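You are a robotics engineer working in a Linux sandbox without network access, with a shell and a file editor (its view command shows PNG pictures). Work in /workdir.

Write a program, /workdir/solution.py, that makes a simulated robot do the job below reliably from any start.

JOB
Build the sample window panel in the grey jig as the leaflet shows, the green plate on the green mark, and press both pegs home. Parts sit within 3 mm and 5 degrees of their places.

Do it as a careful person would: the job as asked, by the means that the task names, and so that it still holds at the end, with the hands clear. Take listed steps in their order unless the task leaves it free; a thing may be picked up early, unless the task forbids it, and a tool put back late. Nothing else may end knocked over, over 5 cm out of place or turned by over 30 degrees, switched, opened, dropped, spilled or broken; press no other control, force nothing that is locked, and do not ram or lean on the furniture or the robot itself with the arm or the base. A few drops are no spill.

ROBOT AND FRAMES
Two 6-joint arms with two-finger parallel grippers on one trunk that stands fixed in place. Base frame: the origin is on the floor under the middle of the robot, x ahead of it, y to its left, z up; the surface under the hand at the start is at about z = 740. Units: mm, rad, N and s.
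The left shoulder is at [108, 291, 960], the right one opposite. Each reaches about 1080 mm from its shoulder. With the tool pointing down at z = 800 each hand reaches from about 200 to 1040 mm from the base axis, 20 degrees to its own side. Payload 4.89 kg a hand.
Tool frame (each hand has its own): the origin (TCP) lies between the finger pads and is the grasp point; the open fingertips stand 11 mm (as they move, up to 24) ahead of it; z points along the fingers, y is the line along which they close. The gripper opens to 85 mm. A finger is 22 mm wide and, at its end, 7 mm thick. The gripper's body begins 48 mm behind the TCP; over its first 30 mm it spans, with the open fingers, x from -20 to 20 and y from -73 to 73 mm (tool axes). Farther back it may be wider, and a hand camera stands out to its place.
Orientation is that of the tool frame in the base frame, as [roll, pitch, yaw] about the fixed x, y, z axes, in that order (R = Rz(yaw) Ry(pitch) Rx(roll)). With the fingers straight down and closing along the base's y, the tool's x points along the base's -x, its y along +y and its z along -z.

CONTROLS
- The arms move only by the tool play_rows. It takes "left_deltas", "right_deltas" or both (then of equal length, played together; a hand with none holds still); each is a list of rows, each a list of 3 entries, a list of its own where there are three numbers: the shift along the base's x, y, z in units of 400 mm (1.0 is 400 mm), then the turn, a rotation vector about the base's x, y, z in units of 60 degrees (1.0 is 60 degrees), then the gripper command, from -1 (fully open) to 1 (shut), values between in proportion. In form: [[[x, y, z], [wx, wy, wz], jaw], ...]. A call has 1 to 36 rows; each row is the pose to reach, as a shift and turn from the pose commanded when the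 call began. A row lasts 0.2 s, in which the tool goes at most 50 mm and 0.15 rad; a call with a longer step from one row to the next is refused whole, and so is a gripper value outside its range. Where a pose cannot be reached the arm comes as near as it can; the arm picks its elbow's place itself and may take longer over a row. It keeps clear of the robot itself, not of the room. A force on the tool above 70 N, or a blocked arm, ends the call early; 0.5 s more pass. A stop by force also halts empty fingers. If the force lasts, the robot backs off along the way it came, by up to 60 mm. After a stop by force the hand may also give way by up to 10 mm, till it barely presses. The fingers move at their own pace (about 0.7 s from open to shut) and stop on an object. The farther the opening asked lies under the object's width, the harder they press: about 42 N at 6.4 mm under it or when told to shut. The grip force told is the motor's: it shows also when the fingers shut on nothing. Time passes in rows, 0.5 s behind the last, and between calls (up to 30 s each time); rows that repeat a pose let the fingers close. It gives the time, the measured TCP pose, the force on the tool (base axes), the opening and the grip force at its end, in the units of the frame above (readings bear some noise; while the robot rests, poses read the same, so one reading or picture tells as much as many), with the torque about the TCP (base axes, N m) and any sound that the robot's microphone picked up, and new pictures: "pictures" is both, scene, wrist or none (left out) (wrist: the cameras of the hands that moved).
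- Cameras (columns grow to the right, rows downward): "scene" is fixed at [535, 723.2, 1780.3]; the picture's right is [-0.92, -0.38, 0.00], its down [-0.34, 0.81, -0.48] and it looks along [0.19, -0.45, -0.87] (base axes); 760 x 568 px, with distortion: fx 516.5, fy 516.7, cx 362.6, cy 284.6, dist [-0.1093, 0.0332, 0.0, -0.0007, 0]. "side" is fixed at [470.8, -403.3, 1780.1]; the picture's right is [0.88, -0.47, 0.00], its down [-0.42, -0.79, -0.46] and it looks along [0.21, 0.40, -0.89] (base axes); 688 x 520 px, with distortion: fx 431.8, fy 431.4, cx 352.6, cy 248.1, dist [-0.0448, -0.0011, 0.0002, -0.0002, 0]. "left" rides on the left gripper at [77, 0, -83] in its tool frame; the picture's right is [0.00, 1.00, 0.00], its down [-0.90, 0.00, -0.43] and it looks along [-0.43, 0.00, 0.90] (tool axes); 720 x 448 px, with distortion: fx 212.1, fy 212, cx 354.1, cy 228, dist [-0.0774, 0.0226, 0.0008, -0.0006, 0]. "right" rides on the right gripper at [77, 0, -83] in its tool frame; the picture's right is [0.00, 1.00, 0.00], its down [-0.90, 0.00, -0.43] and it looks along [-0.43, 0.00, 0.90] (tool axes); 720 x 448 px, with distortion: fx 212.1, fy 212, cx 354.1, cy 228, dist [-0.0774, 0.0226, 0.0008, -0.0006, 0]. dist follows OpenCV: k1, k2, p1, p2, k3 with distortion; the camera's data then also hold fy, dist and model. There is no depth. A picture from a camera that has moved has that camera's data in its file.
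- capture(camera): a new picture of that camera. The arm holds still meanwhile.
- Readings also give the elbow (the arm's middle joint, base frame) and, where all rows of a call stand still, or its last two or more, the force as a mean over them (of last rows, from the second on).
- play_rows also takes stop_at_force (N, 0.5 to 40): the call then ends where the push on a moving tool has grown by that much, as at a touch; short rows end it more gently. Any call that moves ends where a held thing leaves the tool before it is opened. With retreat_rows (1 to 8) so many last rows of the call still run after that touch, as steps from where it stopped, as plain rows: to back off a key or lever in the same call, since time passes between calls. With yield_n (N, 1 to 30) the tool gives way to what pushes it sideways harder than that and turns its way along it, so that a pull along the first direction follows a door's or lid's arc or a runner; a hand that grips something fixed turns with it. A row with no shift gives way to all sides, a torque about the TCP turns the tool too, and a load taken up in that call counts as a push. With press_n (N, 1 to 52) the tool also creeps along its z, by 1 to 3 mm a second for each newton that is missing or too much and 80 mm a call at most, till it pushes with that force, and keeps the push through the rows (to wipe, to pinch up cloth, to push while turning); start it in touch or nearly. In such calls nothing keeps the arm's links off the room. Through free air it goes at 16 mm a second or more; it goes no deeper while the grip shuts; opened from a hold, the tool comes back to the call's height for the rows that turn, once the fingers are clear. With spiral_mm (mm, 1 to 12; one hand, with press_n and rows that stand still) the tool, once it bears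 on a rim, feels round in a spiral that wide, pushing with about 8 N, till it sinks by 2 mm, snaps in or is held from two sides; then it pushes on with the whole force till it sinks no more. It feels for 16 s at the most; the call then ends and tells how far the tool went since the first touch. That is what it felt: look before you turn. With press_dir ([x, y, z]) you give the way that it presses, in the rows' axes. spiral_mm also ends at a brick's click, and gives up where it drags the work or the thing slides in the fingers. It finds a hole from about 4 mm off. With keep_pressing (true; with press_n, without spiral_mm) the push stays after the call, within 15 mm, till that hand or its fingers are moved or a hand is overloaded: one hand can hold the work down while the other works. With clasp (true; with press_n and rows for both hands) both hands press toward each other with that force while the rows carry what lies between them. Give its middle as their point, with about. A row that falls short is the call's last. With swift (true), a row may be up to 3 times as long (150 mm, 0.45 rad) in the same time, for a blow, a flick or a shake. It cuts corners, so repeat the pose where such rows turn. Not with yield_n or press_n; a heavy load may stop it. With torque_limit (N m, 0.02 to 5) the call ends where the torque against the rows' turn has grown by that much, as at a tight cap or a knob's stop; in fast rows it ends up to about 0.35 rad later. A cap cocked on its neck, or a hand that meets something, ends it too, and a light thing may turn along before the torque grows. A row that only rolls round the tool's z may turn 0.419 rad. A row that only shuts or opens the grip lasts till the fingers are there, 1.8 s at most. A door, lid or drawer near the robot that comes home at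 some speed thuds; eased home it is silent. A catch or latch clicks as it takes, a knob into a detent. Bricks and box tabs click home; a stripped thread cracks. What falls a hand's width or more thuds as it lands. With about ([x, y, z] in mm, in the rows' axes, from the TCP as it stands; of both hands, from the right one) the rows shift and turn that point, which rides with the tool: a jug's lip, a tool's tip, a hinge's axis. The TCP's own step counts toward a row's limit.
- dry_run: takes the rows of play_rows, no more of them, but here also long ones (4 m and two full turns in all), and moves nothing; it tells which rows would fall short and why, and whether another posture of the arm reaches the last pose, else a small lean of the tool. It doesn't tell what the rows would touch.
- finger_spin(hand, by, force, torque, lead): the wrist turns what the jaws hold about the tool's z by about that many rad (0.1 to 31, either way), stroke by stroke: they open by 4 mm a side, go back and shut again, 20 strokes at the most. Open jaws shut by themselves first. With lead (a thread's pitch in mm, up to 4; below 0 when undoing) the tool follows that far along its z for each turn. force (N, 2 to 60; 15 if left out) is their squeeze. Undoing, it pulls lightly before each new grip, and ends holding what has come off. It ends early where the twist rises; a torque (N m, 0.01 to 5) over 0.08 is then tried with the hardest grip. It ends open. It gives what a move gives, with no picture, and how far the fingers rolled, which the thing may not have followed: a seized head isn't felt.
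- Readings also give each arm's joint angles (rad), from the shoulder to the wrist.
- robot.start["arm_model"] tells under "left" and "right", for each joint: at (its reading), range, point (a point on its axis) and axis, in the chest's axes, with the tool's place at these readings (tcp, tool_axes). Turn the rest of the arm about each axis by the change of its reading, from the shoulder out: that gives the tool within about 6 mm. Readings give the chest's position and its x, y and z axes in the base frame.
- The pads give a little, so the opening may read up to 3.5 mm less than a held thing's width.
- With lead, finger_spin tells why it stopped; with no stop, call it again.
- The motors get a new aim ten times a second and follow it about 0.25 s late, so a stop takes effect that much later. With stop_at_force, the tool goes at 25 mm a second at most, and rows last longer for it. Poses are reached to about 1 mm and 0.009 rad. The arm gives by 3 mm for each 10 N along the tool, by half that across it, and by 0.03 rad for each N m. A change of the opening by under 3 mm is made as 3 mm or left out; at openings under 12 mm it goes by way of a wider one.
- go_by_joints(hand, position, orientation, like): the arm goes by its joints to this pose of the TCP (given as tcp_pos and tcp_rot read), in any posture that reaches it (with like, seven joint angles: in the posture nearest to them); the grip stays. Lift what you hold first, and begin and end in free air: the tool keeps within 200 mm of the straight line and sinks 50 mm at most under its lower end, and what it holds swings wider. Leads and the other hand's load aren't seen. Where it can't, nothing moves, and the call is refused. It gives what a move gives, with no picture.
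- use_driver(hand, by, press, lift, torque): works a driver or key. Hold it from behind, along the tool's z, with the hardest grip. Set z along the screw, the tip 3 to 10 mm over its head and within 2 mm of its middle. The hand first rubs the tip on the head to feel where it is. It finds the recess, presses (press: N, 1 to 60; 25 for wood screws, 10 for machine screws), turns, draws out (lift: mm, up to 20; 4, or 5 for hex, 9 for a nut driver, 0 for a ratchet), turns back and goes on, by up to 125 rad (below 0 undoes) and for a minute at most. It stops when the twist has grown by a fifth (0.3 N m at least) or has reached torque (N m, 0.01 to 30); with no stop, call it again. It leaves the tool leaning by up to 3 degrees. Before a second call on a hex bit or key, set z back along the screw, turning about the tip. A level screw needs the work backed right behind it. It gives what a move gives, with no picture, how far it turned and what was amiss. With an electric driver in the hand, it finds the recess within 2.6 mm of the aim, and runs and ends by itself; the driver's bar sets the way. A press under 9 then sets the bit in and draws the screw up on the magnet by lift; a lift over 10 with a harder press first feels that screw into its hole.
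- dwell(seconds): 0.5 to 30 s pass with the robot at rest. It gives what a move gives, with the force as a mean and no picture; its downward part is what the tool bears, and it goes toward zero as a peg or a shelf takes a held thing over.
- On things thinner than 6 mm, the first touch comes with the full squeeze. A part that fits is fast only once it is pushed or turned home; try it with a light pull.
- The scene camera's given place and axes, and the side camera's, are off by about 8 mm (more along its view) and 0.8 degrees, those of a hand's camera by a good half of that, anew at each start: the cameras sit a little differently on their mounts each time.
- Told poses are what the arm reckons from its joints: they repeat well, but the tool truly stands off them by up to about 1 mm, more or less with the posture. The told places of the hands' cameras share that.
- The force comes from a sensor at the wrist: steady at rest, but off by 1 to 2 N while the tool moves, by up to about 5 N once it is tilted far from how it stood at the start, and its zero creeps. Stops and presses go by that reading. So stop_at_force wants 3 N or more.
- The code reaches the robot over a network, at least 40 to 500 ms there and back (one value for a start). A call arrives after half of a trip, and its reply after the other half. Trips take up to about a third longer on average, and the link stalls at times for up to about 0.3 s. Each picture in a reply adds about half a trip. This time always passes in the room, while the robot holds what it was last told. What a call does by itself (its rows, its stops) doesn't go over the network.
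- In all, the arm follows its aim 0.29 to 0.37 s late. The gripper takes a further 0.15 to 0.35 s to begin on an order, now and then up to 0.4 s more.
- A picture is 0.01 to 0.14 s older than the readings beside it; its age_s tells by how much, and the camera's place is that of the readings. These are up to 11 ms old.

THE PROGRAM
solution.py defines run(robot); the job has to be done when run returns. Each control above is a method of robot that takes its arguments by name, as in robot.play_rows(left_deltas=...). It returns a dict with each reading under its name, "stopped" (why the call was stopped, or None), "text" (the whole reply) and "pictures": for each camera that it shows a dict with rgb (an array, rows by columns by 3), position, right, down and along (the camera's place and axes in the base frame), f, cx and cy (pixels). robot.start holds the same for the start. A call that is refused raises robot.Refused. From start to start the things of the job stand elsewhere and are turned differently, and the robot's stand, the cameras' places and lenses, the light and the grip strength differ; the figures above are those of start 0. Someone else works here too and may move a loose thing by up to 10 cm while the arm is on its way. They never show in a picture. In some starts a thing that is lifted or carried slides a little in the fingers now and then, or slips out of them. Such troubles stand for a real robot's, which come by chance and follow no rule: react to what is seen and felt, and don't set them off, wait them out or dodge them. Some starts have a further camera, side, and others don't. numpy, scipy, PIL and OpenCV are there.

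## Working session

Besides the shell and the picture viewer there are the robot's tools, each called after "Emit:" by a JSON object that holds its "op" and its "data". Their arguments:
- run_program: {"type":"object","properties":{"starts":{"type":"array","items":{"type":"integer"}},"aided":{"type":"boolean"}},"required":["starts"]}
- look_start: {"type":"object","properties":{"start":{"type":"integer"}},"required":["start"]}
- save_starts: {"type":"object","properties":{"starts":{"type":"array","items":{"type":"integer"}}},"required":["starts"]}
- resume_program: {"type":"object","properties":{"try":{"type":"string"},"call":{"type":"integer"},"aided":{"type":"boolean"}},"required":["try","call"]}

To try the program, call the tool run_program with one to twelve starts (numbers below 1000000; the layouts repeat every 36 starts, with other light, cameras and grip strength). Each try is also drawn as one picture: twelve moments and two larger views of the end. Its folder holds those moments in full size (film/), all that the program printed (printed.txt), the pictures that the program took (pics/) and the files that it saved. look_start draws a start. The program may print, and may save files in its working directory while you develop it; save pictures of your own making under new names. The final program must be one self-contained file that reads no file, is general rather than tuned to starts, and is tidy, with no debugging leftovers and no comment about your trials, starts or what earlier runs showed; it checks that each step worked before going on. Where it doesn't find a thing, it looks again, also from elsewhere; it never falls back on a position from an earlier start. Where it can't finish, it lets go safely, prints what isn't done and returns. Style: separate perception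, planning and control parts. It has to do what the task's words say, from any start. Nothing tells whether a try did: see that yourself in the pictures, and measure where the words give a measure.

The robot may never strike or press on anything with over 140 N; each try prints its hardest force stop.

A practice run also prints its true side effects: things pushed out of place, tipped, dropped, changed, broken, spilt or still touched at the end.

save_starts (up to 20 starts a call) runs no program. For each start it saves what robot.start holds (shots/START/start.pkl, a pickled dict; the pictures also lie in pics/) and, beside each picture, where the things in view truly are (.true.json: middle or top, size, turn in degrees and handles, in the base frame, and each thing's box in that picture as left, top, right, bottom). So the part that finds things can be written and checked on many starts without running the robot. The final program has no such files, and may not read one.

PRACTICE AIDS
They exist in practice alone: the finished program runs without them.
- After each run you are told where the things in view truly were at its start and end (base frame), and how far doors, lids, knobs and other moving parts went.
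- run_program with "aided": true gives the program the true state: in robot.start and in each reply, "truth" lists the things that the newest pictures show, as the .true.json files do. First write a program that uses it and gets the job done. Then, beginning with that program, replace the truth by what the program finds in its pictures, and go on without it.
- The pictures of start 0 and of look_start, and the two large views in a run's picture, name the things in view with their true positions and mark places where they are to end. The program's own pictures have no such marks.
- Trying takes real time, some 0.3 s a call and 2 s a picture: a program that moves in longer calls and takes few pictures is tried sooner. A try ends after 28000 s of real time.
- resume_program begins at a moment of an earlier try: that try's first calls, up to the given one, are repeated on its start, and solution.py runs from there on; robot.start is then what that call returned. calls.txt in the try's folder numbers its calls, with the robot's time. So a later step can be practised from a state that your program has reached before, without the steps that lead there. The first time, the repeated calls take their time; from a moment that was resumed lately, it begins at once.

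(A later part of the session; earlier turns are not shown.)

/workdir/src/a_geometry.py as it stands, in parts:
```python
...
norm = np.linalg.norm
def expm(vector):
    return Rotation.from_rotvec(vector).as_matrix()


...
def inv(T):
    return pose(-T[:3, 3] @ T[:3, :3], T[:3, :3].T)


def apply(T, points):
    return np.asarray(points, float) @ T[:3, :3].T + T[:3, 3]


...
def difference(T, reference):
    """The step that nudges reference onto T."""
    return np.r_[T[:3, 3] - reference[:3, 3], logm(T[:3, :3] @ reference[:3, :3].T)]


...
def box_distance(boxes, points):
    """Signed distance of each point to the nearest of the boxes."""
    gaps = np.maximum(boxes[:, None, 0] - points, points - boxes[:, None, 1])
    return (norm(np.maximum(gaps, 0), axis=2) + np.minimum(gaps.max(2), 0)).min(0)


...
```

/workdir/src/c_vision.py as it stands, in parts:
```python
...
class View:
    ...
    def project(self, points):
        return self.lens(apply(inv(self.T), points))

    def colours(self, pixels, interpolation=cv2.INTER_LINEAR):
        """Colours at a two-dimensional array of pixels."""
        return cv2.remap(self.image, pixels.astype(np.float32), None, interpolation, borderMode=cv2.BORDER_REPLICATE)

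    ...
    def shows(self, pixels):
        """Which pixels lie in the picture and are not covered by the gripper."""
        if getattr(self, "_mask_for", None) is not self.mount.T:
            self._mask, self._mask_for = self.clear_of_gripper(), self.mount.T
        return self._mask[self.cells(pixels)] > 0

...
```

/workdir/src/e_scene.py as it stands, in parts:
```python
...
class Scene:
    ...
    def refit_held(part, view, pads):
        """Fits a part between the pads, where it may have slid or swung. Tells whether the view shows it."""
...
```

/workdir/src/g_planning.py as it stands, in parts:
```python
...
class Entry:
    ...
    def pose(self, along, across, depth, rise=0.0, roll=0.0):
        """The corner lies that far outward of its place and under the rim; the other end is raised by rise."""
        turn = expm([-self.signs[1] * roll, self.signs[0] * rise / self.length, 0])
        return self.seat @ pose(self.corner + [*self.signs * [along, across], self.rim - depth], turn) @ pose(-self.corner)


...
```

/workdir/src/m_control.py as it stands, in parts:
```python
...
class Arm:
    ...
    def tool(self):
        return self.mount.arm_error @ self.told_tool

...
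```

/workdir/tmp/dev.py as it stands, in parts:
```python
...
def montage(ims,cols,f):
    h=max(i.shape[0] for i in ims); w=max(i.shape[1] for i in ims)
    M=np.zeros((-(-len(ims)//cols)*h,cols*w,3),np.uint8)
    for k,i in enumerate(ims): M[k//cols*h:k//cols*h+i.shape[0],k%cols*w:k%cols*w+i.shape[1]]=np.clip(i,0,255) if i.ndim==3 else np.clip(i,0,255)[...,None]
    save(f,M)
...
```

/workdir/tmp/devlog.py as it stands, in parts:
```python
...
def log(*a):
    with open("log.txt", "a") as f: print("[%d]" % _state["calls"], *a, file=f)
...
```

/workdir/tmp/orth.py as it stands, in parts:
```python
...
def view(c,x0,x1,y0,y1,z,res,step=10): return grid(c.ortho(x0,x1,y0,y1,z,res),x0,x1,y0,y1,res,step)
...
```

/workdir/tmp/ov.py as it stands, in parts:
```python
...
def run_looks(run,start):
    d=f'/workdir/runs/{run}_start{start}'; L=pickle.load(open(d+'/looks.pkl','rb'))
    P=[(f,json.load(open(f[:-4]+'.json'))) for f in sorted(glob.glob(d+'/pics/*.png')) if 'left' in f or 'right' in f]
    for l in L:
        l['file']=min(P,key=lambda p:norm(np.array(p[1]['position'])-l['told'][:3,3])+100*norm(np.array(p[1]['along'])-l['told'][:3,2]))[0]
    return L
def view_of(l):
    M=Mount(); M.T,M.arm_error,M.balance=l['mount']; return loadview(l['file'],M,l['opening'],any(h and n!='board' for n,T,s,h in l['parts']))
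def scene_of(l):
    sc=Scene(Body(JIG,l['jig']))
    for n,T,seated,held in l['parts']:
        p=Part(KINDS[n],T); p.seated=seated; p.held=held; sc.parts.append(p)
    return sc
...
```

View /workdir/tmp/a.png

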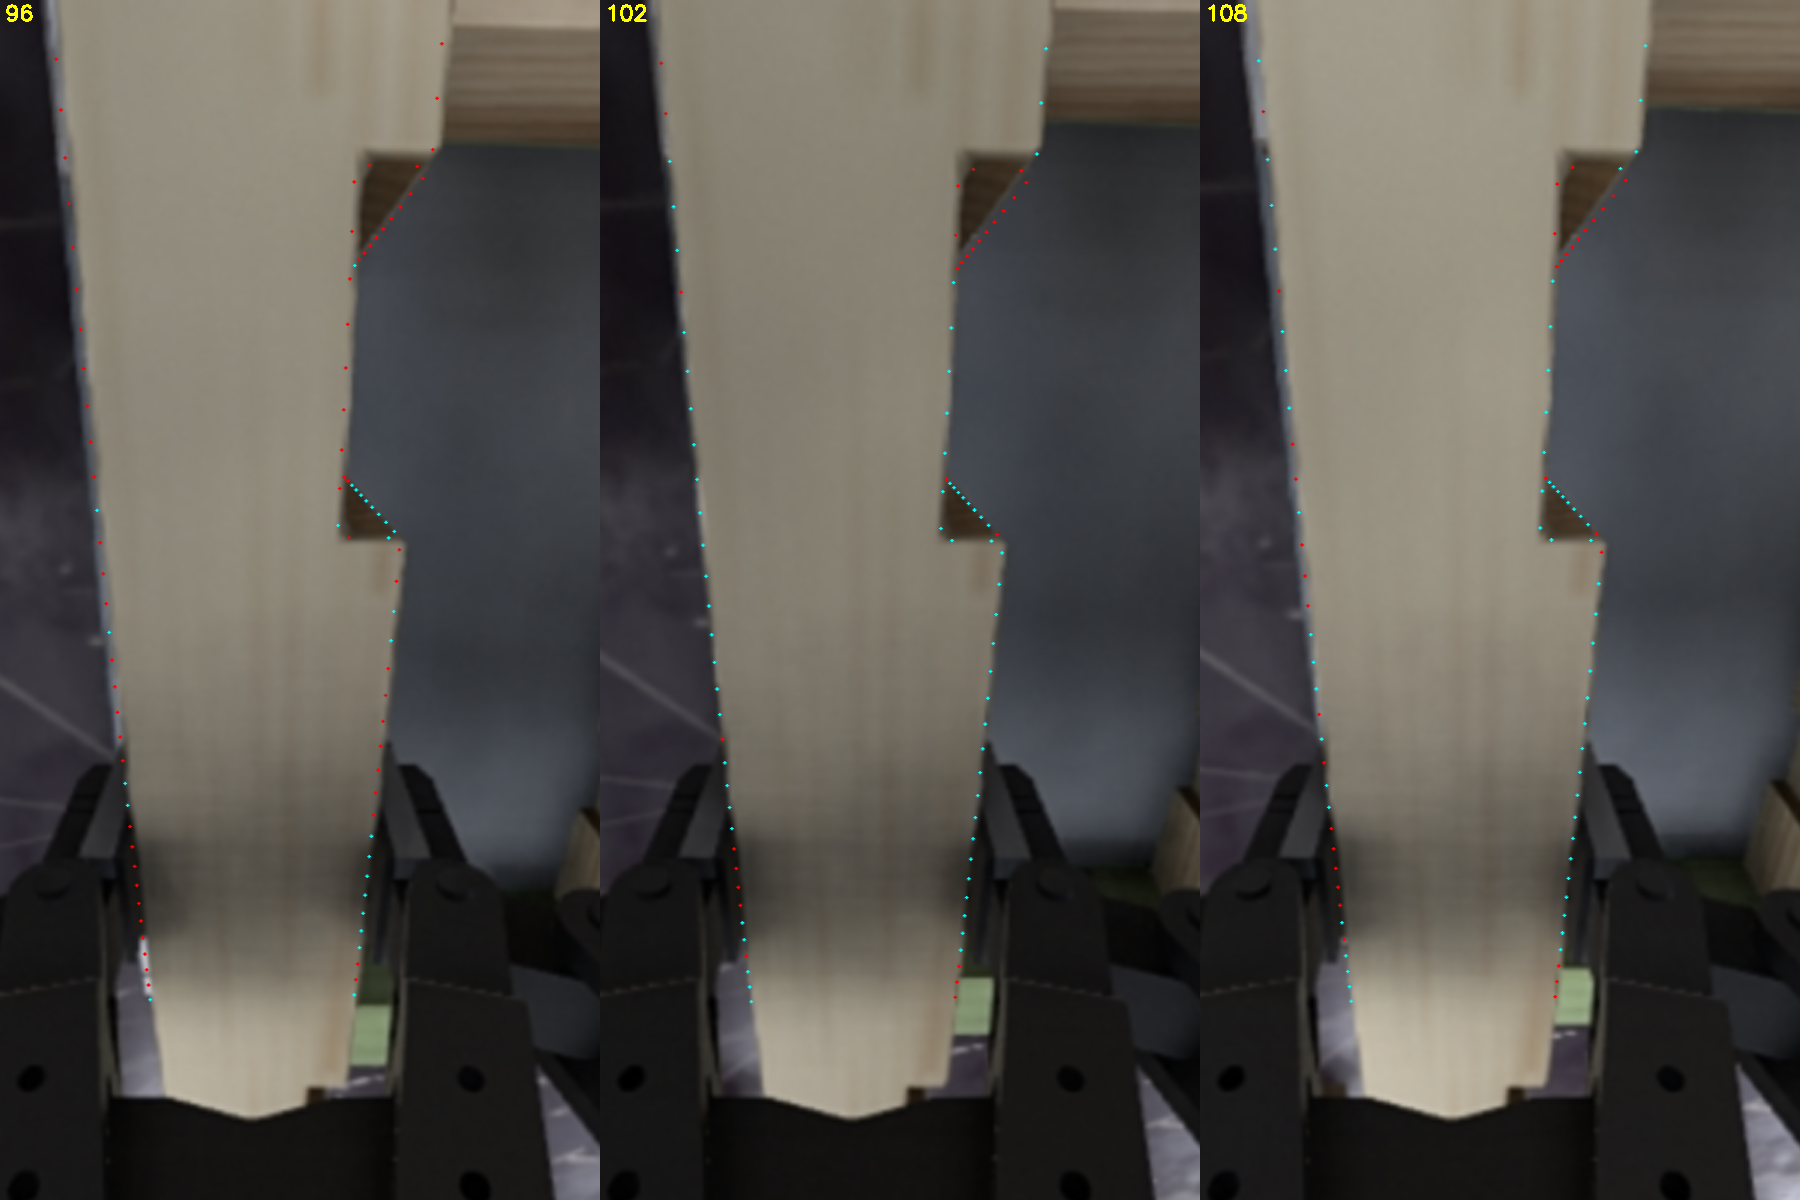

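```bash
cd /workdir/tmp && cat > t12.py <<'EOF'
__name__='x'; exec(open('ov.py').read())
class Grain:
    def __init__(self, part, view, pads):
        x,y,z=part.shape.size/2
        xs,ys=np.arange(-x,x,.6),np.arange(-y,y,.6)
        P=np.stack(np.broadcast_arrays(xs[:,None],ys[None,:],z),-1)
        inside=(box_distance(part.shape.boxes,(P-Z*3).reshape(-1,3))<=0.01).reshape(P.shape[:2])&view.shows(view.project(apply(part.T,P)))
        self.mask=cv2.erode(inside.astype(np.float32),np.ones((7,7)),borderValue=0); self.P=P
        self.ref=self.read(view,part.T)
        self.slopes=np.stack([(self.read(view,self.moved(part.T,pads,s))-self.read(view,self.moved(part.T,pads,-s)))/2 for s in np.diag([.4,.4,.004])],1)/[.4,.4,.004]
    def moved(self,T,pads,s): return pads@pose((s[0],0,s[1]),expm(Y*s[2]))@inv(pads)@T
    def read(self,view,T):
        c=np.log(view.colours(view.project(apply(T,self.P))).sum(-1)+20)
        sm=lambda s: cv2.GaussianBlur(c*self.mask,(0,0),s)/np.maximum(cv2.GaussianBlur(self.mask,(0,0),s),1e-3)
        d=(sm(1)-sm(4))[self.mask>0]; d=np.tanh(d/(2*d.std()))
        return (d-d.mean())/norm(d-d.mean())
    def follow(self,view,T,pads):
        for i in range(12):
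            r=self.read(view,T); s=np.linalg.lstsq(self.slopes,self.ref-r,rcond=None)[0]
            T=self.moved(T,pads,s)
        return self.read(view,T)@self.ref,T
def test(run,start,calls):
    L=[l for l in run_looks(run,start) if l['call'] in calls]; G=None; ims=[]
    for l in L:
        v=view_of(l); sc=scene_of(l); p=[p for p in sc.parts if p.held][0]; tool=v.mount.arm_error@v.told_tool; pads=tool@pose(Z*9)
        if G is None:
            sc.refit_held(p,v,pads); G=Grain(p,v,pads); h0=h=inv(tool)@p.T
        t=time.time(); n0=G.read(v,tool@h)@G.ref; n,T=G.follow(v,tool@h,pads); t=time.time()-t
        sc.refit_held(p,v,pads); n2,T2=G.follow(v,p.T,pads)
        f=lambda T:(difference(inv(tool)@T,h0)*[1,1,1,1e3,1e3,1e3])[[0,2,4]].round(1)
        print(l['call'],'ncc0 %.2f'%n0,'from prev %.2f'%n,f(T),' edges',f(p.T),'from edges %.2f'%n2,f(T2),'%.2fs'%t)
        h=inv(tool)@(T if n>n2 else T2)
        im=np.zeros(G.mask.shape); im[G.mask>0]=G.read(v,tool@h); ims.append(128+im*6000)
    montage(ims,len(ims),'a.png')
test('017',26,range(200)); test('013',4,range(200)); test('016',26,range(200))
EOF
python3 t12.py
```

```text
96 ncc0 1.00 from prev 1.00 [-0. -0. -0.]  edges [0.  0.  0.6] from edges 1.00 [-0.  0. -0.] 0.03s
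99 ncc0 0.92 from prev 0.92 [0.1 0.1 1.1]  edges [ 0.2 -0.4 -0.1] from edges 0.92 [0.1 0.1 1.2] 0.03s
102 ncc0 0.94 from prev 0.94 [0.1 0.  2. ]  edges [ 0.5  0.1 10.1] from edges 0.93 [0.1 0.  1.9] 0.03s
105 ncc0 0.93 from prev 0.93 [ 0.1 -0.   0.4]  edges [ 1.5 -0.1  2.6] from edges 0.93 [ 0.1 -0.   0.4] 0.04s
108 ncc0 0.93 from prev 0.93 [ 0.1 -0.   0.5]  edges [ 1.5 -0.5 29.3] from edges 0.89 [ 0.2 -0.   1.6] 0.03s
111 ncc0 0.87 from prev 0.87 [0.1 0.  1.2]  edges [ 0.   0.2 -2.2] from edges 0.86 [0.1 0.  1.6] 0.04s
110 ncc0 1.00 from prev 1.00 [ 0.  0. -0.]  edges [-0.1 -0.1 -1.9] from edges 1.00 [-0.  -0.  -0.2] 0.02s
123 ncc0 0.97 from prev 0.97 [-0.5  0.4 -6. ]  edges [-0.2 -0.2 -8.7] from edges 0.97 [-0.5  0.3 -5.8] 0.02s
126 ncc0 0.97 from prev 0.97 [-0.5  0.3 -5.1]  edges [-0.1 -0.1 -2.7] from edges 0.97 [-0.4  0.3 -4.2] 0.02s
129 ncc0 0.97 from prev 0.97 [-0.3  0.2 -3.8]  edges [0.1 0.1 4. ] from edges 0.97 [-0.2  0.1 -2.8] 0.02s
132 ncc0 0.97 from prev 0.97 [-0.2  0.2 -1.2]  edges [0.1 0.1 1.2] from edges 0.97 [-0.2  0.1 -0.5] 0.02s
146 ncc0 0.84 from prev 0.87 [ -1.   -0.1 -62.5]  edges [  0.6   0.4 -60.6] from edges 0.87 [ -1.   -0.1 -63.8] 0.02s
148 ncc0 0.87 from prev 0.87 [ -0.9  -0.2 -61.5]  edges [  0.4   0.1 -75. ] from edges 0.87 [ -0.8  -0.2 -61. ] 0.02s
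163 ncc0 0.85 from prev 0.92 [ 0.5 -0.5  9.8]  edges [ 0.5 -1.1 12.4] from edges 0.93 [ 0.4 -0.5  5.8] 0.02s
166 ncc0 0.39 from prev 0.61 [  8.9 -10.4 144.8]  edges [  3.7  -8.7 197. ] from edges 0.81 [  3.1  -8.6 178.1] 0.02s
95 ncc0 1.00 from prev 1.00 [-0.  0.  0.]  edges [0.  0.1 0.5] from edges 1.00 [-0.  0. -0.] 0.04s
108 ncc0 0.96 from prev 0.96 [ 0.  -0.1  0.5]  edges [ 0.  -0.2 -0.4] from edges 0.96 [ 0.  -0.1  0.5] 0.04s
112 ncc0 0.95 from prev 0.95 [ 0.1 -0.   4.8]  edges [ 0.3 -0.   9.1] from edges 0.95 [ 0.1 -0.   4.6] 0.04s
116 ncc0 0.94 from prev 0.94 [ 0.1 -0.   3.2]  edges [ 0.4  0.2 13. ] from edges 0.94 [ 0.1 -0.1  2.9] 0.04s
118 ncc0 0.95 from prev 0.95 [0.1 0.  4. ]  edges [ 0.8  0.3 21.6] from edges 0.95 [0.1 0.  4.5] 0.03s
129 ncc0 0.85 from prev 0.85 [0.1 0.  5.3]  edges [ 0.6  0.3 14.2] from edges 0.84 [0.1 0.  5.8] 0.04s
140 ncc0 0.85 from prev 0.85 [0.1 0.1 4. ]  edges [ 0.5  0.3 13.5] from edges 0.84 [0.2 0.1 4.6] 0.04s
160 ncc0 0.92 from prev 0.92 [0.3 0.  6.7]  edges [ 0.4  0.2 13.2] from edges 0.92 [0.3 0.  7.2] 0.04s
164 ncc0 0.80 from prev 0.83 [ -0.4  -0.1 -21. ]  edges [  0.6   0.2 -37.3] from edges 0.84 [ -0.4  -0.2 -23.7] 0.04s
166 ncc0 0.84 from prev 0.84 [ -0.4  -0.3 -25.5]  edges [  0.5   0.  -42.5] from edges 0.84 [ -0.4  -0.3 -25.5] 0.04s
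177 ncc0 0.75 from prev 0.75 [ -0.3  -0.3 -23. ]  edges [  0.1   0.4 -46. ] from edges 0.73 [ -0.3  -0.3 -22.4] 0.04s
188 ncc0 0.75 from prev 0.75 [ -0.3  -0.4 -24.8]  edges [  1.3   0.4 -46.5] from edges 0.68 [  0.5   0.1 -53.9] 0.03s
199 ncc0 0.75 from prev 0.75 [ -0.3  -0.4 -25. ]  edges [ -5.3  -0.2 -50.5] from edges 0.67 [ -1.1  -3.2 -70. ] 0.03s
```

View /workdir/tmp/a.png

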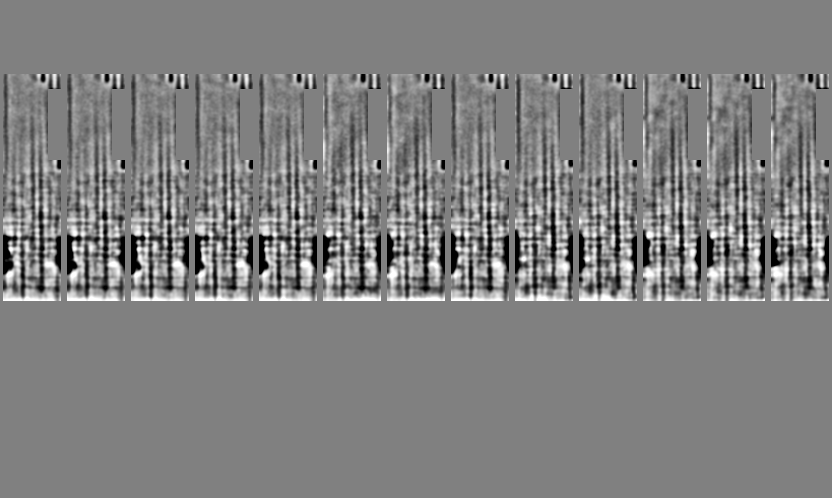

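```bash
cd /workdir; ls; wc -l src/*.py; cat build.sh; cat src/a_geometry.py src/b_models.py
```

```text
build.sh
pics
runs
shots
solution.py
src
start0
tmp
  120 src/a_geometry.py
  167 src/b_models.py
  203 src/c_vision.py
  144 src/d_search.py
  125 src/e_scene.py
   71 src/f_kinematics.py
  241 src/g_planning.py
  115 src/m_control.py
  194 src/n_skills.py
   79 src/z_job.py
 1459 total
#!/bin/bash
# build.sh [extra dev files appended after the job]
cd /workdir; cat src/[a-z]_*.py "$@" > solution.py; python3 -c "import ast;ast.parse(open('/workdir/solution.py').read())"
"""Builds the sample window panel in its jig: plates, studs, trimmers, insulation, board and pegs.

Parts of this file: geometry and models, perception, planning, control, and the job itself.
Lengths are in mm, angles in rad, poses are 4 x 4 matrices in the base frame unless said otherwise.
"""
import functools
import itertools
from collections import namedtuple

import cv2
import numpy as np
from scipy.spatial.transform import Rotation

# ======================================================================================
# Geometry
# ======================================================================================

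X, Y, Z = np.eye(3)
DOWN = np.diag([-1.0, 1.0, -1.0])  # the tool pointing down, its camera toward the robot
rad = np.radians
norm = np.linalg.norm


def expm(vector):
    return Rotation.from_rotvec(vector).as_matrix()


def logm(matrix):
    return Rotation.from_matrix(matrix[:3, :3]).as_rotvec()


def pose(position=(0, 0, 0), rotation=np.eye(3)):
    """One pose, or a stack of them from stacks of positions or rotations."""
    count = np.broadcast_shapes(np.shape(position)[:-1], np.shape(rotation)[:-2])
    out = np.tile(np.eye(4), (*count, 1, 1))
    out[..., :3, :3], out[..., :3, 3] = rotation, position
    return out


def flat_pose(x, y, z, yaw=0.0):
    return pose((x, y, z), expm(Z * yaw))


def inv(T):
    return pose(-T[:3, 3] @ T[:3, :3], T[:3, :3].T)


def apply(T, points):
    return np.asarray(points, float) @ T[:3, :3].T + T[:3, 3]


def shifted(T, offset):
    return pose(T[:3, 3] + offset, T[:3, :3])


def nudged(T, step):
    """T shifted by step[:3] and turned about its own origin by the rotation vector step[3:]."""
    return pose(T[:3, 3] + step[:3], expm(step[3:]) @ T[:3, :3])


def difference(T, reference):
    """The step that nudges reference onto T."""
    return np.r_[T[:3, 3] - reference[:3, 3], logm(T[:3, :3] @ reference[:3, :3].T)]


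def yaw_of(T):
    return np.arctan2(T[1, 0], T[0, 0])


def wrap(angle):
    return (angle + np.pi) % (2 * np.pi) - np.pi


def unit(vector):
    return vector / np.maximum(norm(vector, axis=-1, keepdims=True), 1e-9)


def turn_between(a, b):
    """The shortest rotation vector that takes direction a to direction b."""
    axis = np.cross(a, b)
    return unit(axis) * np.arctan2(norm(axis), a @ b)


def grid(*ticks):
    """All combinations of the ticks, one in a row."""
    return np.stack(np.meshgrid(*ticks), -1).reshape(-1, len(ticks))


def box(x, y, z):
    """An axis-aligned box from three (low, high) ranges, as its two extreme corners."""
    return np.sort(np.array([x, y, z], float), axis=1).T


def box_distance(boxes, points):
    """Signed distance of each point to the nearest of the boxes."""
    gaps = np.maximum(boxes[:, None, 0] - points, points - boxes[:, None, 1])
    return (norm(np.maximum(gaps, 0), axis=2) + np.minimum(gaps.max(2), 0)).min(0)


def surface_points(boxes, spacing):
    """Points on the faces of the boxes, at most spacing apart."""
    clouds = []
    for low, high in boxes:
        points = grid(*[np.linspace(a, b, int(np.ceil((b - a) / spacing)) + 1) for a, b in zip(low, high)])
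        clouds.append(points[((points == low) | (points == high)).any(1)])
    return np.concatenate(clouds)


def sight_blocked(boxes, eye, points):
    """Which of the points are hidden from the eye by one of the boxes."""
    rays = points - eye
    scale = 1 / np.where(np.abs(rays) < 1e-9, 1e-9, rays)
    hidden = np.zeros(len(points), bool)
    for low, high in boxes:
        a, b = (low - eye) * scale, (high - eye) * scale
        enter, leave = np.minimum(a, b).max(1), np.maximum(a, b).min(1)
        hidden |= (enter < leave) & (enter < 1) & (leave > 0)
    return hidden


# ======================================================================================
# Models of the things (each in its own frame: origin in the middle, x along it, z up)
# ======================================================================================

TIMBER_WIDTH, TIMBER_HEIGHT = 38.0, 63.0
NOTCH_WIDTH, NOTCH_DEPTH = 39.2, 8.0
PLATE_AT, STUD_AT, TRIMMER_AT, BAY_AT = 161.0, 81.0, 75.0, 118.0  # from the panel's middle
JIG_THICKNESS, POCKET_DEPTH, BOARD_THICKNESS = 18.0, 24.0, 9.0
PEG_LENGTH, PEG_HEAD_LENGTH, PEG_HEAD_RADIUS, PEG_SHANK_RADIUS = 41.0, 12.0, 10.5, 6.0


class Shape:
    """The visible edges of a thing, as closely spaced samples, and its bulk, as boxes."""

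    def __init__(self, size, boxes):
        self.size = np.array(size, float)
        self.boxes = np.array(boxes, float).reshape(-1, 2, 3)
        self.hull = np.array([[self.boxes[:, 0].min(0), self.boxes[:, 1].max(0)]])
        self.samples = np.zeros((0, 4, 3))  # point, tangent, normals of the two faces that meet
        self.tags = np.zeros(0, "U8")

    def bulk(self):
        return surface_points(self.hull, 22)

    def add_edge(self, a, b, face, other_face, tag, spacing=4.0, margin=1.5):
        a, b = np.array(a, float), np.array(b, float)
        length, tangent = norm(b - a), unit(b - a)
        count = max(2, int(length / spacing))
        for s in np.linspace(margin, length - margin, count):
            self._add([a + tangent * s, tangent, face, other_face], tag)

    def add_outline(self, corners, z, face, tag, walls=True, **options):
        """A closed outline at height z, with the material on its left."""
        for a, b in zip(corners, np.roll(corners, -1, axis=0)):
            wall = np.cross(unit(np.r_[np.subtract(b, a), 0]), Z) if walls else face
            self.add_edge([*a, z], [*b, z], face, wall, tag, **options)

    def add_hole(self, x, y, z, radius):
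        for angle in np.linspace(0, 2 * np.pi, 16, endpoint=False):
            out = np.array([np.cos(angle), np.sin(angle), 0])
            self._add([np.array([x, y, z]) + radius * out, np.cross(out, Z), Z, -out], "hole")

    def _add(self, sample, tag):
        self.samples = np.concatenate([self.samples, [sample]])
        self.tags = np.append(self.tags, tag)

    def edges_from(self, eye):
        """Points, tangents and tags of the edges that face an eye (given in the shape's frame)."""
        points, tangents, face, other_face = self.samples.transpose(1, 0, 2)
        sight = unit(eye - points)
        first, second = (face * sight).sum(1), (other_face * sight).sum(1)
        shown = np.maximum(first, second) > 0.08
        return points[shown], tangents[shown], self.tags[shown]


def rectangle(x, y):
    return np.array([(x[0], y[0]), (x[1], y[0]), (x[1], y[1]), (x[0], y[1])], float)


def beam_shape(length, width, height, notch_at=None):
    """A beam; with notch_at it has two notches in its +y face, that far from its middle."""
    x, y, z = length / 2, width / 2, height / 2
    floor = y - NOTCH_DEPTH
    outline, boxes = [(-x, -y), (x, -y), (x, y)], [box((-x, x), (-y, y), (-z, z))]
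    if notch_at:
        inner, outer = notch_at - NOTCH_WIDTH / 2, notch_at + NOTCH_WIDTH / 2
        outline += [(outer, y), (outer, floor), (inner, floor), (inner, y),
                    (-inner, y), (-inner, floor), (-outer, floor), (-outer, y)]
        boxes = [box((-x, x), (-y, floor), (-z, z))]
        boxes += [box(span, (-y, y), (-z, z)) for span in ((-x, -outer), (-inner, inner), (outer, x))]
    outline = np.array(outline + [(-x, y)])
    shape = Shape((length, width, height), boxes)
    shape.add_outline(outline, z, Z, "top")
    shape.add_outline(outline, -z, -Z, "bottom", spacing=6.0)
    for before, corner, after in zip(np.roll(outline, 1, 0), outline, np.roll(outline, -1, 0)):
        a, b = unit(np.r_[corner - before, 0]), unit(np.r_[after - corner, 0])
        if np.cross(a, b)[2] > 0:
            shape.add_edge([*corner, -z], [*corner, z], np.cross(a, Z), np.cross(b, Z), "upright",
                           spacing=6.0, margin=4.0)
    return shape


def plate_shape():
    shape = beam_shape(240.0, TIMBER_WIDTH, TIMBER_HEIGHT, STUD_AT)
    shape.add_hole(0, 0, TIMBER_HEIGHT / 2, 6.0)
    return shape


def board_shape():
    x, y, z, window_x, window_y = 180.0, 100.0, BOARD_THICKNESS / 2, 55.5, 61.5
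    boxes = [box((s * window_x, s * x), (-y, y), (-z, z)) for s in (-1, 1)]
    boxes += [box((-x, x), (s * window_y, s * y), (-z, z)) for s in (-1, 1)]
    shape = Shape((2 * x, 2 * y, 2 * z), boxes)
    shape.add_outline(rectangle((-x, x), (-y, y)), z, Z, "top", spacing=6.0)
    shape.add_outline(rectangle((-window_x, window_x), (-window_y, window_y))[::-1], z, Z, "top")
    for s in (-1, 1):
        shape.add_hole(s * PLATE_AT, 0, z, 6.3)
    return shape


def jig_shape():
    """The jig; its origin is on its floor, and its +y end bears the green mark."""
    boxes = [box((-139, 139), (-199, 199), (-JIG_THICKNESS, 0))]
    for sx in (-1, 1):
        for sy in (-1, 1):
            boxes += [box((sx * 120.5, sx * 136), (sy * 127, sy * 196), (0, POCKET_DEPTH)),
                      box((sx * 87, sx * 136), (sy * 180.5, sy * 196), (0, POCKET_DEPTH)),
                      box((sx * 103, sx * 136), (sy * 127, sy * 141.5), (0, POCKET_DEPTH))]
    shape = Shape((278, 398, 0), boxes)
    for s in (-1, 1):
        shape.add_edge((s * 139, -120, 0), (s * 139, 120, 0), Z, Z, "rim", spacing=6.0)
        shape.add_outline(rectangle((-134.7, -115.7), (s * 60 - 25.3, s * 60 + 25.3)), 0, Z, "label", walls=False)
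    shape.add_outline(rectangle((-99.8, 99.5), (142.0, 178.8)), 0, Z, "mark", walls=False)
    shape.add_outline(rectangle((-100.1, 100.2), (-180.0, -142.7)), 0, Z, "mark", walls=False)
    return shape


def leaflet_shape():
    """The room that the leaflet and its pallet take up behind the jig, in the jig's frame."""
    steps = [box((258 + 0.7 * (z - 32), 600), (-225, 225), (z, z + 15)) for z in range(32, 300, 15)]
    return Shape((342, 450, 330), [box((258, 600), (-240, 240), (-JIG_THICKNESS, 32))] + steps)


def finger_tip(opening):
    """How far the fingertips stand ahead of the TCP."""
    return np.sqrt(57.5 ** 2 - (opening / 2 - 5.5) ** 2) - 33.0


def gripper_boxes(opening):
    """The bulk of the fingers, their links and the palm, in the tool frame."""
    tip, y = finger_tip(opening), opening / 2
    boxes = [box((-32, 32), (-42, 42), (-140, -72)), box((-20, 20), (-45, 45), (-80, -50))]
    for s in (-1, 1):
        boxes += [box((-11, 11), (s * y, s * (y + 8)), (tip - 38, tip)),
                  box((-8, 8), (s * y, s * (y + 13)), (tip - 38, tip - 17)),
                  box((-18, 18), (s * y, s * (y + 15)), (tip - 55, tip - 37)),
                  box((-14, 14), (s * y, s * (y + 32)), (-90, tip - 44)),
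                  box((-20, 20), (s * (y / 2 + 2), s * (y + 15)), (-90, tip - 50))]
    return np.array(boxes)


@functools.lru_cache(maxsize=None)
def hand_bulk(opening):
    """Points on the surface of the whole hand, with its camera, in the tool frame."""
    fittings = [box((64, 104), (-15, 15), (-116, -75)), box((32, 70), (-6, 6), (-135, -98)),
                box((-58, -30), (-20, 20), (-122, -72))]
    return np.concatenate([surface_points(gripper_boxes(opening)[2:], 11), surface_points(fittings, 20),
                           surface_points(gripper_boxes(opening)[:2], 20)])


PLATE = plate_shape()
STUD = beam_shape(298.6, TIMBER_WIDTH, TIMBER_HEIGHT, TRIMMER_AT)
TRIMMER = beam_shape(139.0, TIMBER_WIDTH, TIMBER_HEIGHT)
BLOCK = beam_shape(122.0, 46.0, 61.0)
BOARD = board_shape()
JIG = jig_shape()
LEAFLET = leaflet_shape()


class Body:
    """A shape at a pose."""

    def __init__(self, shape, T):
        self.shape, self.T = shape, T
```

```bash
cd /workdir; cat src/c_vision.py
```

```text
# ======================================================================================
# Perception: pictures, and fitting the models' edges to them
# ======================================================================================

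class Mount:
    """How a camera truly sits relative to the place told for it, how its arm's poses are off, and its colour cast."""

    def __init__(self):
        self.T, self.arm_error = np.eye(4), np.eye(4)
        self.balance = np.ones(3, np.float32)


class View:
    """A hand camera's picture. It knows the tool's pose, and the boxes in the tool frame that block its sight."""

    def __init__(self, picture, mount, told_tool, blinkers):
        self.image = cv2.GaussianBlur(np.asarray(picture["rgb"], np.float32), (0, 0), 0.6)
        u, _, vt = np.linalg.svd(np.array([picture["right"], picture["down"], picture["along"]], float).T)
        self.told = pose(picture["position"], u @ vt)
        self.focal = np.array([picture["f"], picture.get("fy", picture["f"])], float)
        self.centre = np.array([picture["cx"], picture["cy"]], float)
        self.dist = np.array(picture.get("dist", np.zeros(5)), float)
        self.mount, self.told_tool, self.blinkers = mount, told_tool, blinkers

    @property
    def T(self):
        return self.mount.arm_error @ self.told @ self.mount.T

    @property
    def eye(self):
        return self.T[:3, 3]

    def lens(self, local):
        """Pixels of points given in the camera's frame; far off the picture for those behind it."""
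        depth = np.maximum(local[..., 2], 1e-3)
        x, y = np.clip(local[..., 0] / depth, -4, 4), np.clip(local[..., 1] / depth, -4, 4)
        k1, k2, p1, p2, k3 = self.dist
        r2 = x * x + y * y
        gain = 1 + r2 * (k1 + r2 * (k2 + r2 * k3))
        bent = np.stack([x * gain + 2 * p1 * x * y + p2 * (r2 + 2 * x * x),
                         y * gain + 2 * p2 * x * y + p1 * (r2 + 2 * y * y)], -1)
        return bent * self.focal + self.centre

    def project(self, points):
        return self.lens(apply(inv(self.T), points))

    def colours(self, pixels, interpolation=cv2.INTER_LINEAR):
        """Colours at a two-dimensional array of pixels."""
        return cv2.remap(self.image, pixels.astype(np.float32), None, interpolation, borderMode=cv2.BORDER_REPLICATE)

    def clear_of_gripper(self):
        """A mask of the pixels that show the room."""
        mask = np.zeros(self.image.shape[:2], np.uint8)
        mask[3:-3, 3:-3] = 1
        steps = grid(*[np.linspace(0, 1, 3)] * 3)
        for low, high in self.blinkers + np.array([[-1.0], [1.0]]):
            pixels = self.project(apply(self.mount.arm_error @ self.told_tool, low + steps * (high - low)))
            cv2.fillConvexPoly(mask, cv2.convexHull(np.clip(pixels, -9e3, 9e3).astype(np.int32)), 0)
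        return cv2.erode(mask, np.ones((5, 5), np.uint8))

    def shows(self, pixels):
        """Which pixels lie in the picture and are not covered by the gripper."""
        if getattr(self, "_mask_for", None) is not self.mount.T:
            self._mask, self._mask_for = self.clear_of_gripper(), self.mount.T
        return self._mask[self.cells(pixels)] > 0

    def cells(self, pixels):
        """The rows and columns nearest to pixels."""
        return tuple(np.clip(np.rint(pixels[..., 1 - i]), 0, self.image.shape[i] - 1).astype(int) for i in (0, 1))


def visible_edges(body, view, others=(), tags=None):
    """The edge samples of a body, in its own frame, that this view should show."""
    eye = apply(inv(body.T), view.eye)
    points, tangents, names = body.shape.edges_from(eye)
    world = apply(body.T, points)
    keep = view.shows(view.project(world))
    if tags:
        keep &= np.isin(names, tags)
    lifted = points + unit(eye - points) * 2.0
    keep &= ~sight_blocked(body.shape.boxes + np.array([[0.15], [-0.15]]), eye, lifted)
    for other in others:
        if other is not body and norm(other.T[:3, 3] - body.T[:3, 3]) < 600:
            local = inv(other.T)
            margin = np.array([[-2.0, -2.0, 0.5], [2.0, 2.0, 0.5]]) * (other.shape is not JIG)
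            boxes = other.shape.boxes[other.shape is JIG:] + margin
            keep &= ~sight_blocked(boxes, apply(local, view.eye), apply(local, world))
    return points[keep], tangents[keep], names[keep]


def edge_profiles(view, points, tangents, reach):
    """Pixels and picture normals of edge samples, and the colour contrast along those normals."""
    pixels = view.project(points)
    along = unit(view.project(points + tangents * 0.5) - pixels)
    normals = along[:, ::-1] * [1, -1]
    offsets = np.arange(-reach - 1.5, reach + 1.6, 0.5)
    lines = pixels[:, None] + normals[:, None] * offsets[:, None]
    colours = sum(view.colours(lines + along[:, None] * s, cv2.INTER_CUBIC) for s in (-1, 0, 1)) / 3
    contrast = norm(colours[:, 4:] - colours[:, :-4], axis=2) * view.shows(lines[:, 2:-2])
    return pixels, normals, offsets[2:-2], contrast


def match_edges(body, view, reach, others=(), tags=None):
    """Finds each visible edge sample in the picture, within reach pixels of where it is expected."""
    points, tangents, names = visible_edges(body, view, others, tags)
    if not len(points):
        return None
    pixels, normals, offsets, contrast = edge_profiles(view, apply(body.T, points),
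                                                       tangents @ body.T[:3, :3].T, reach)
    before, middle, after = contrast[:, :-2], contrast[:, 1:-1], contrast[:, 2:]
    peaks = (middle > before) & (middle >= after) & (before > 0) & (after > 0)
    liking = np.sqrt(middle) * peaks * np.exp(-0.5 * (offsets[1:-1] / reach) ** 2)
    best = (np.arange(len(points)), liking.argmax(1))
    a, b, c = before[best], middle[best], after[best]
    offset = offsets[1:-1][best[1]] + 0.25 * (a - c) / np.minimum(a - 2 * b + c, -1e-6)
    weight = np.clip((b - 8) / 32, 0, 1) * peaks[best]
    return dict(view=view, points=points, tangents=tangents, tags=names, normals=normals, weight=weight,
                pixels=pixels + normals * np.where(weight > 0, offset, 0)[:, None])


def edge_errors(body, match):
    """Pixel errors of matched edges, with their slopes by the body's pose and the camera's mount."""
    view = match["view"]
    world = apply(body.T, match["points"])
    local = apply(inv(view.T), world)
    pixels = view.lens(local)
    errors = ((pixels - match["pixels"]) * match["normals"]).sum(1)
    slope = np.stack([((view.lens(local + axis * 0.01) - pixels) * match["normals"]).sum(1) * 100
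                      for axis in np.eye(3)], 1)
    in_base = slope @ view.T[:3, :3].T
    return errors, np.c_[in_base, np.cross(world - body.T[:3, 3], in_base), -slope, -np.cross(local, slope)]


def fit_pose(body, views, doubt, reaches=(6, 3, 2), others=(), tags=None, mount=None):
    """Moves the body till its edges lie on those in the views, and tells what share of them do.

    doubt holds how far its present pose may be off, as three shifts and three turns in its own axes.
    Other bodies may hide it. A mount that is given is adjusted along with the pose.
    """
    prior = body.T
    mount_doubt = [5, 5, 10, 0.01, 0.01, 0.01] if mount else np.full(6, 1e-9)
    axes = np.eye(12)
    axes[:3, :3] = axes[3:6, 3:6] = prior[:3, :3]
    stiffness = axes @ np.diag(1 / np.r_[doubt, mount_doubt] ** 2) @ axes.T
    share = 0.0
    for reach in reaches:
        matches = list(filter(None, (match_edges(body, view, reach, others, tags) for view in views)))
        if sum(len(match["points"]) for match in matches) < 10:
            return 0.0
        weights = np.concatenate([match["weight"] for match in matches])
        for scale in (reach / 2, reach / 3, reach / 4, reach / 4):
            errors, slopes = map(np.concatenate, zip(*(edge_errors(body, match) for match in matches)))
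            trust = weights / (1 + (errors / scale) ** 2) ** 2
            drift = np.r_[difference(body.T, prior), difference(mount.T, np.eye(4)) if mount else np.zeros(6)]
            step = -np.linalg.solve(slopes.T @ (slopes * trust[:, None]) + stiffness,
                                    slopes.T @ (errors * trust) + stiffness @ drift)
            body.T = nudged(body.T, step[:6])
            if mount:
                mount.T = mount.T @ pose(step[6:9], expm(step[9:]))
        share = float(np.mean((np.abs(errors) < 1.0) & (weights > 0.15)))
    return share


class EdgeMap:
    """How near each pixel of a view lies to an edge, for each of eight directions. Rates many poses at once."""

    def __init__(self, view, tolerance):
        across, down = (cv2.Sobel(view.image, cv2.CV_32F, *order) / 4 for order in ((1, 0), (0, 1)))
        xx, xy, yy = (across * across).sum(2), (across * down).sum(2), (down * down).sum(2)
        angle = np.arctan2(2 * xy, xx - yy) / 2
        strength = np.sqrt((xx + yy + np.hypot(xx - yy, 2 * xy)) / 2)
        slopes = [(strength * part(angle)).astype(np.int16) for part in (np.cos, np.sin)]
        self.view, self.nearness = view, np.zeros((8, *angle.shape), np.float32)
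        for least in (14, 40):
            edges = cv2.Canny(*slopes, least * 0.7, least, L2gradient=True) > 0
            for k in range(8):
                alike = edges & (np.abs(wrap(2 * angle - k * np.pi / 4)) < 0.7)
                distance = cv2.distanceTransform((~alike).astype(np.uint8), cv2.DIST_L2, 3)
                self.nearness[k] += np.clip(1 - distance / tolerance, 0, 1) / 2

    def support(self, samples, poses):
        """For each pose and edge sample, how well the picture bears it out; NaN where it cannot show."""
        points, tangents, face, other_face = samples.transpose(1, 0, 2)
        in_camera = inv(self.view.T) @ poses
        turns, places = in_camera[:, :3, :3], in_camera[:, None, :3, 3]
        sight = -places @ turns - points
        facing = np.maximum((sight * face).sum(2), (sight * other_face).sum(2)) > 0
        local = points @ turns.transpose(0, 2, 1) + places
        pixels = self.view.lens(local)
        along = self.view.lens(local + tangents @ turns.transpose(0, 2, 1)) - pixels
        direction = np.rint(np.arctan2(along[..., 0], -along[..., 1]) * 8 / np.pi).astype(int) % 8
        row, column = self.view.cells(pixels)
        return np.where(facing & self.view.shows(pixels), self.nearness[direction, row, column], np.nan)


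def best_apart(poses, scores, shape, count, apart):
    """The best-scoring poses of a shape whose corners lie at least that far apart."""
    corners = grid(*shape.hull[0].T) @ poses[:, :3, :3].transpose(0, 2, 1) + poses[:, None, :3, 3]
    scores, chosen = scores.copy(), []
    while len(chosen) < count and scores.max() > -np.inf:
        chosen.append(poses[scores.argmax()])
        scores[norm(corners - corners[scores.argmax()], axis=2).max(1) < apart] = -np.inf
    return chosen
```

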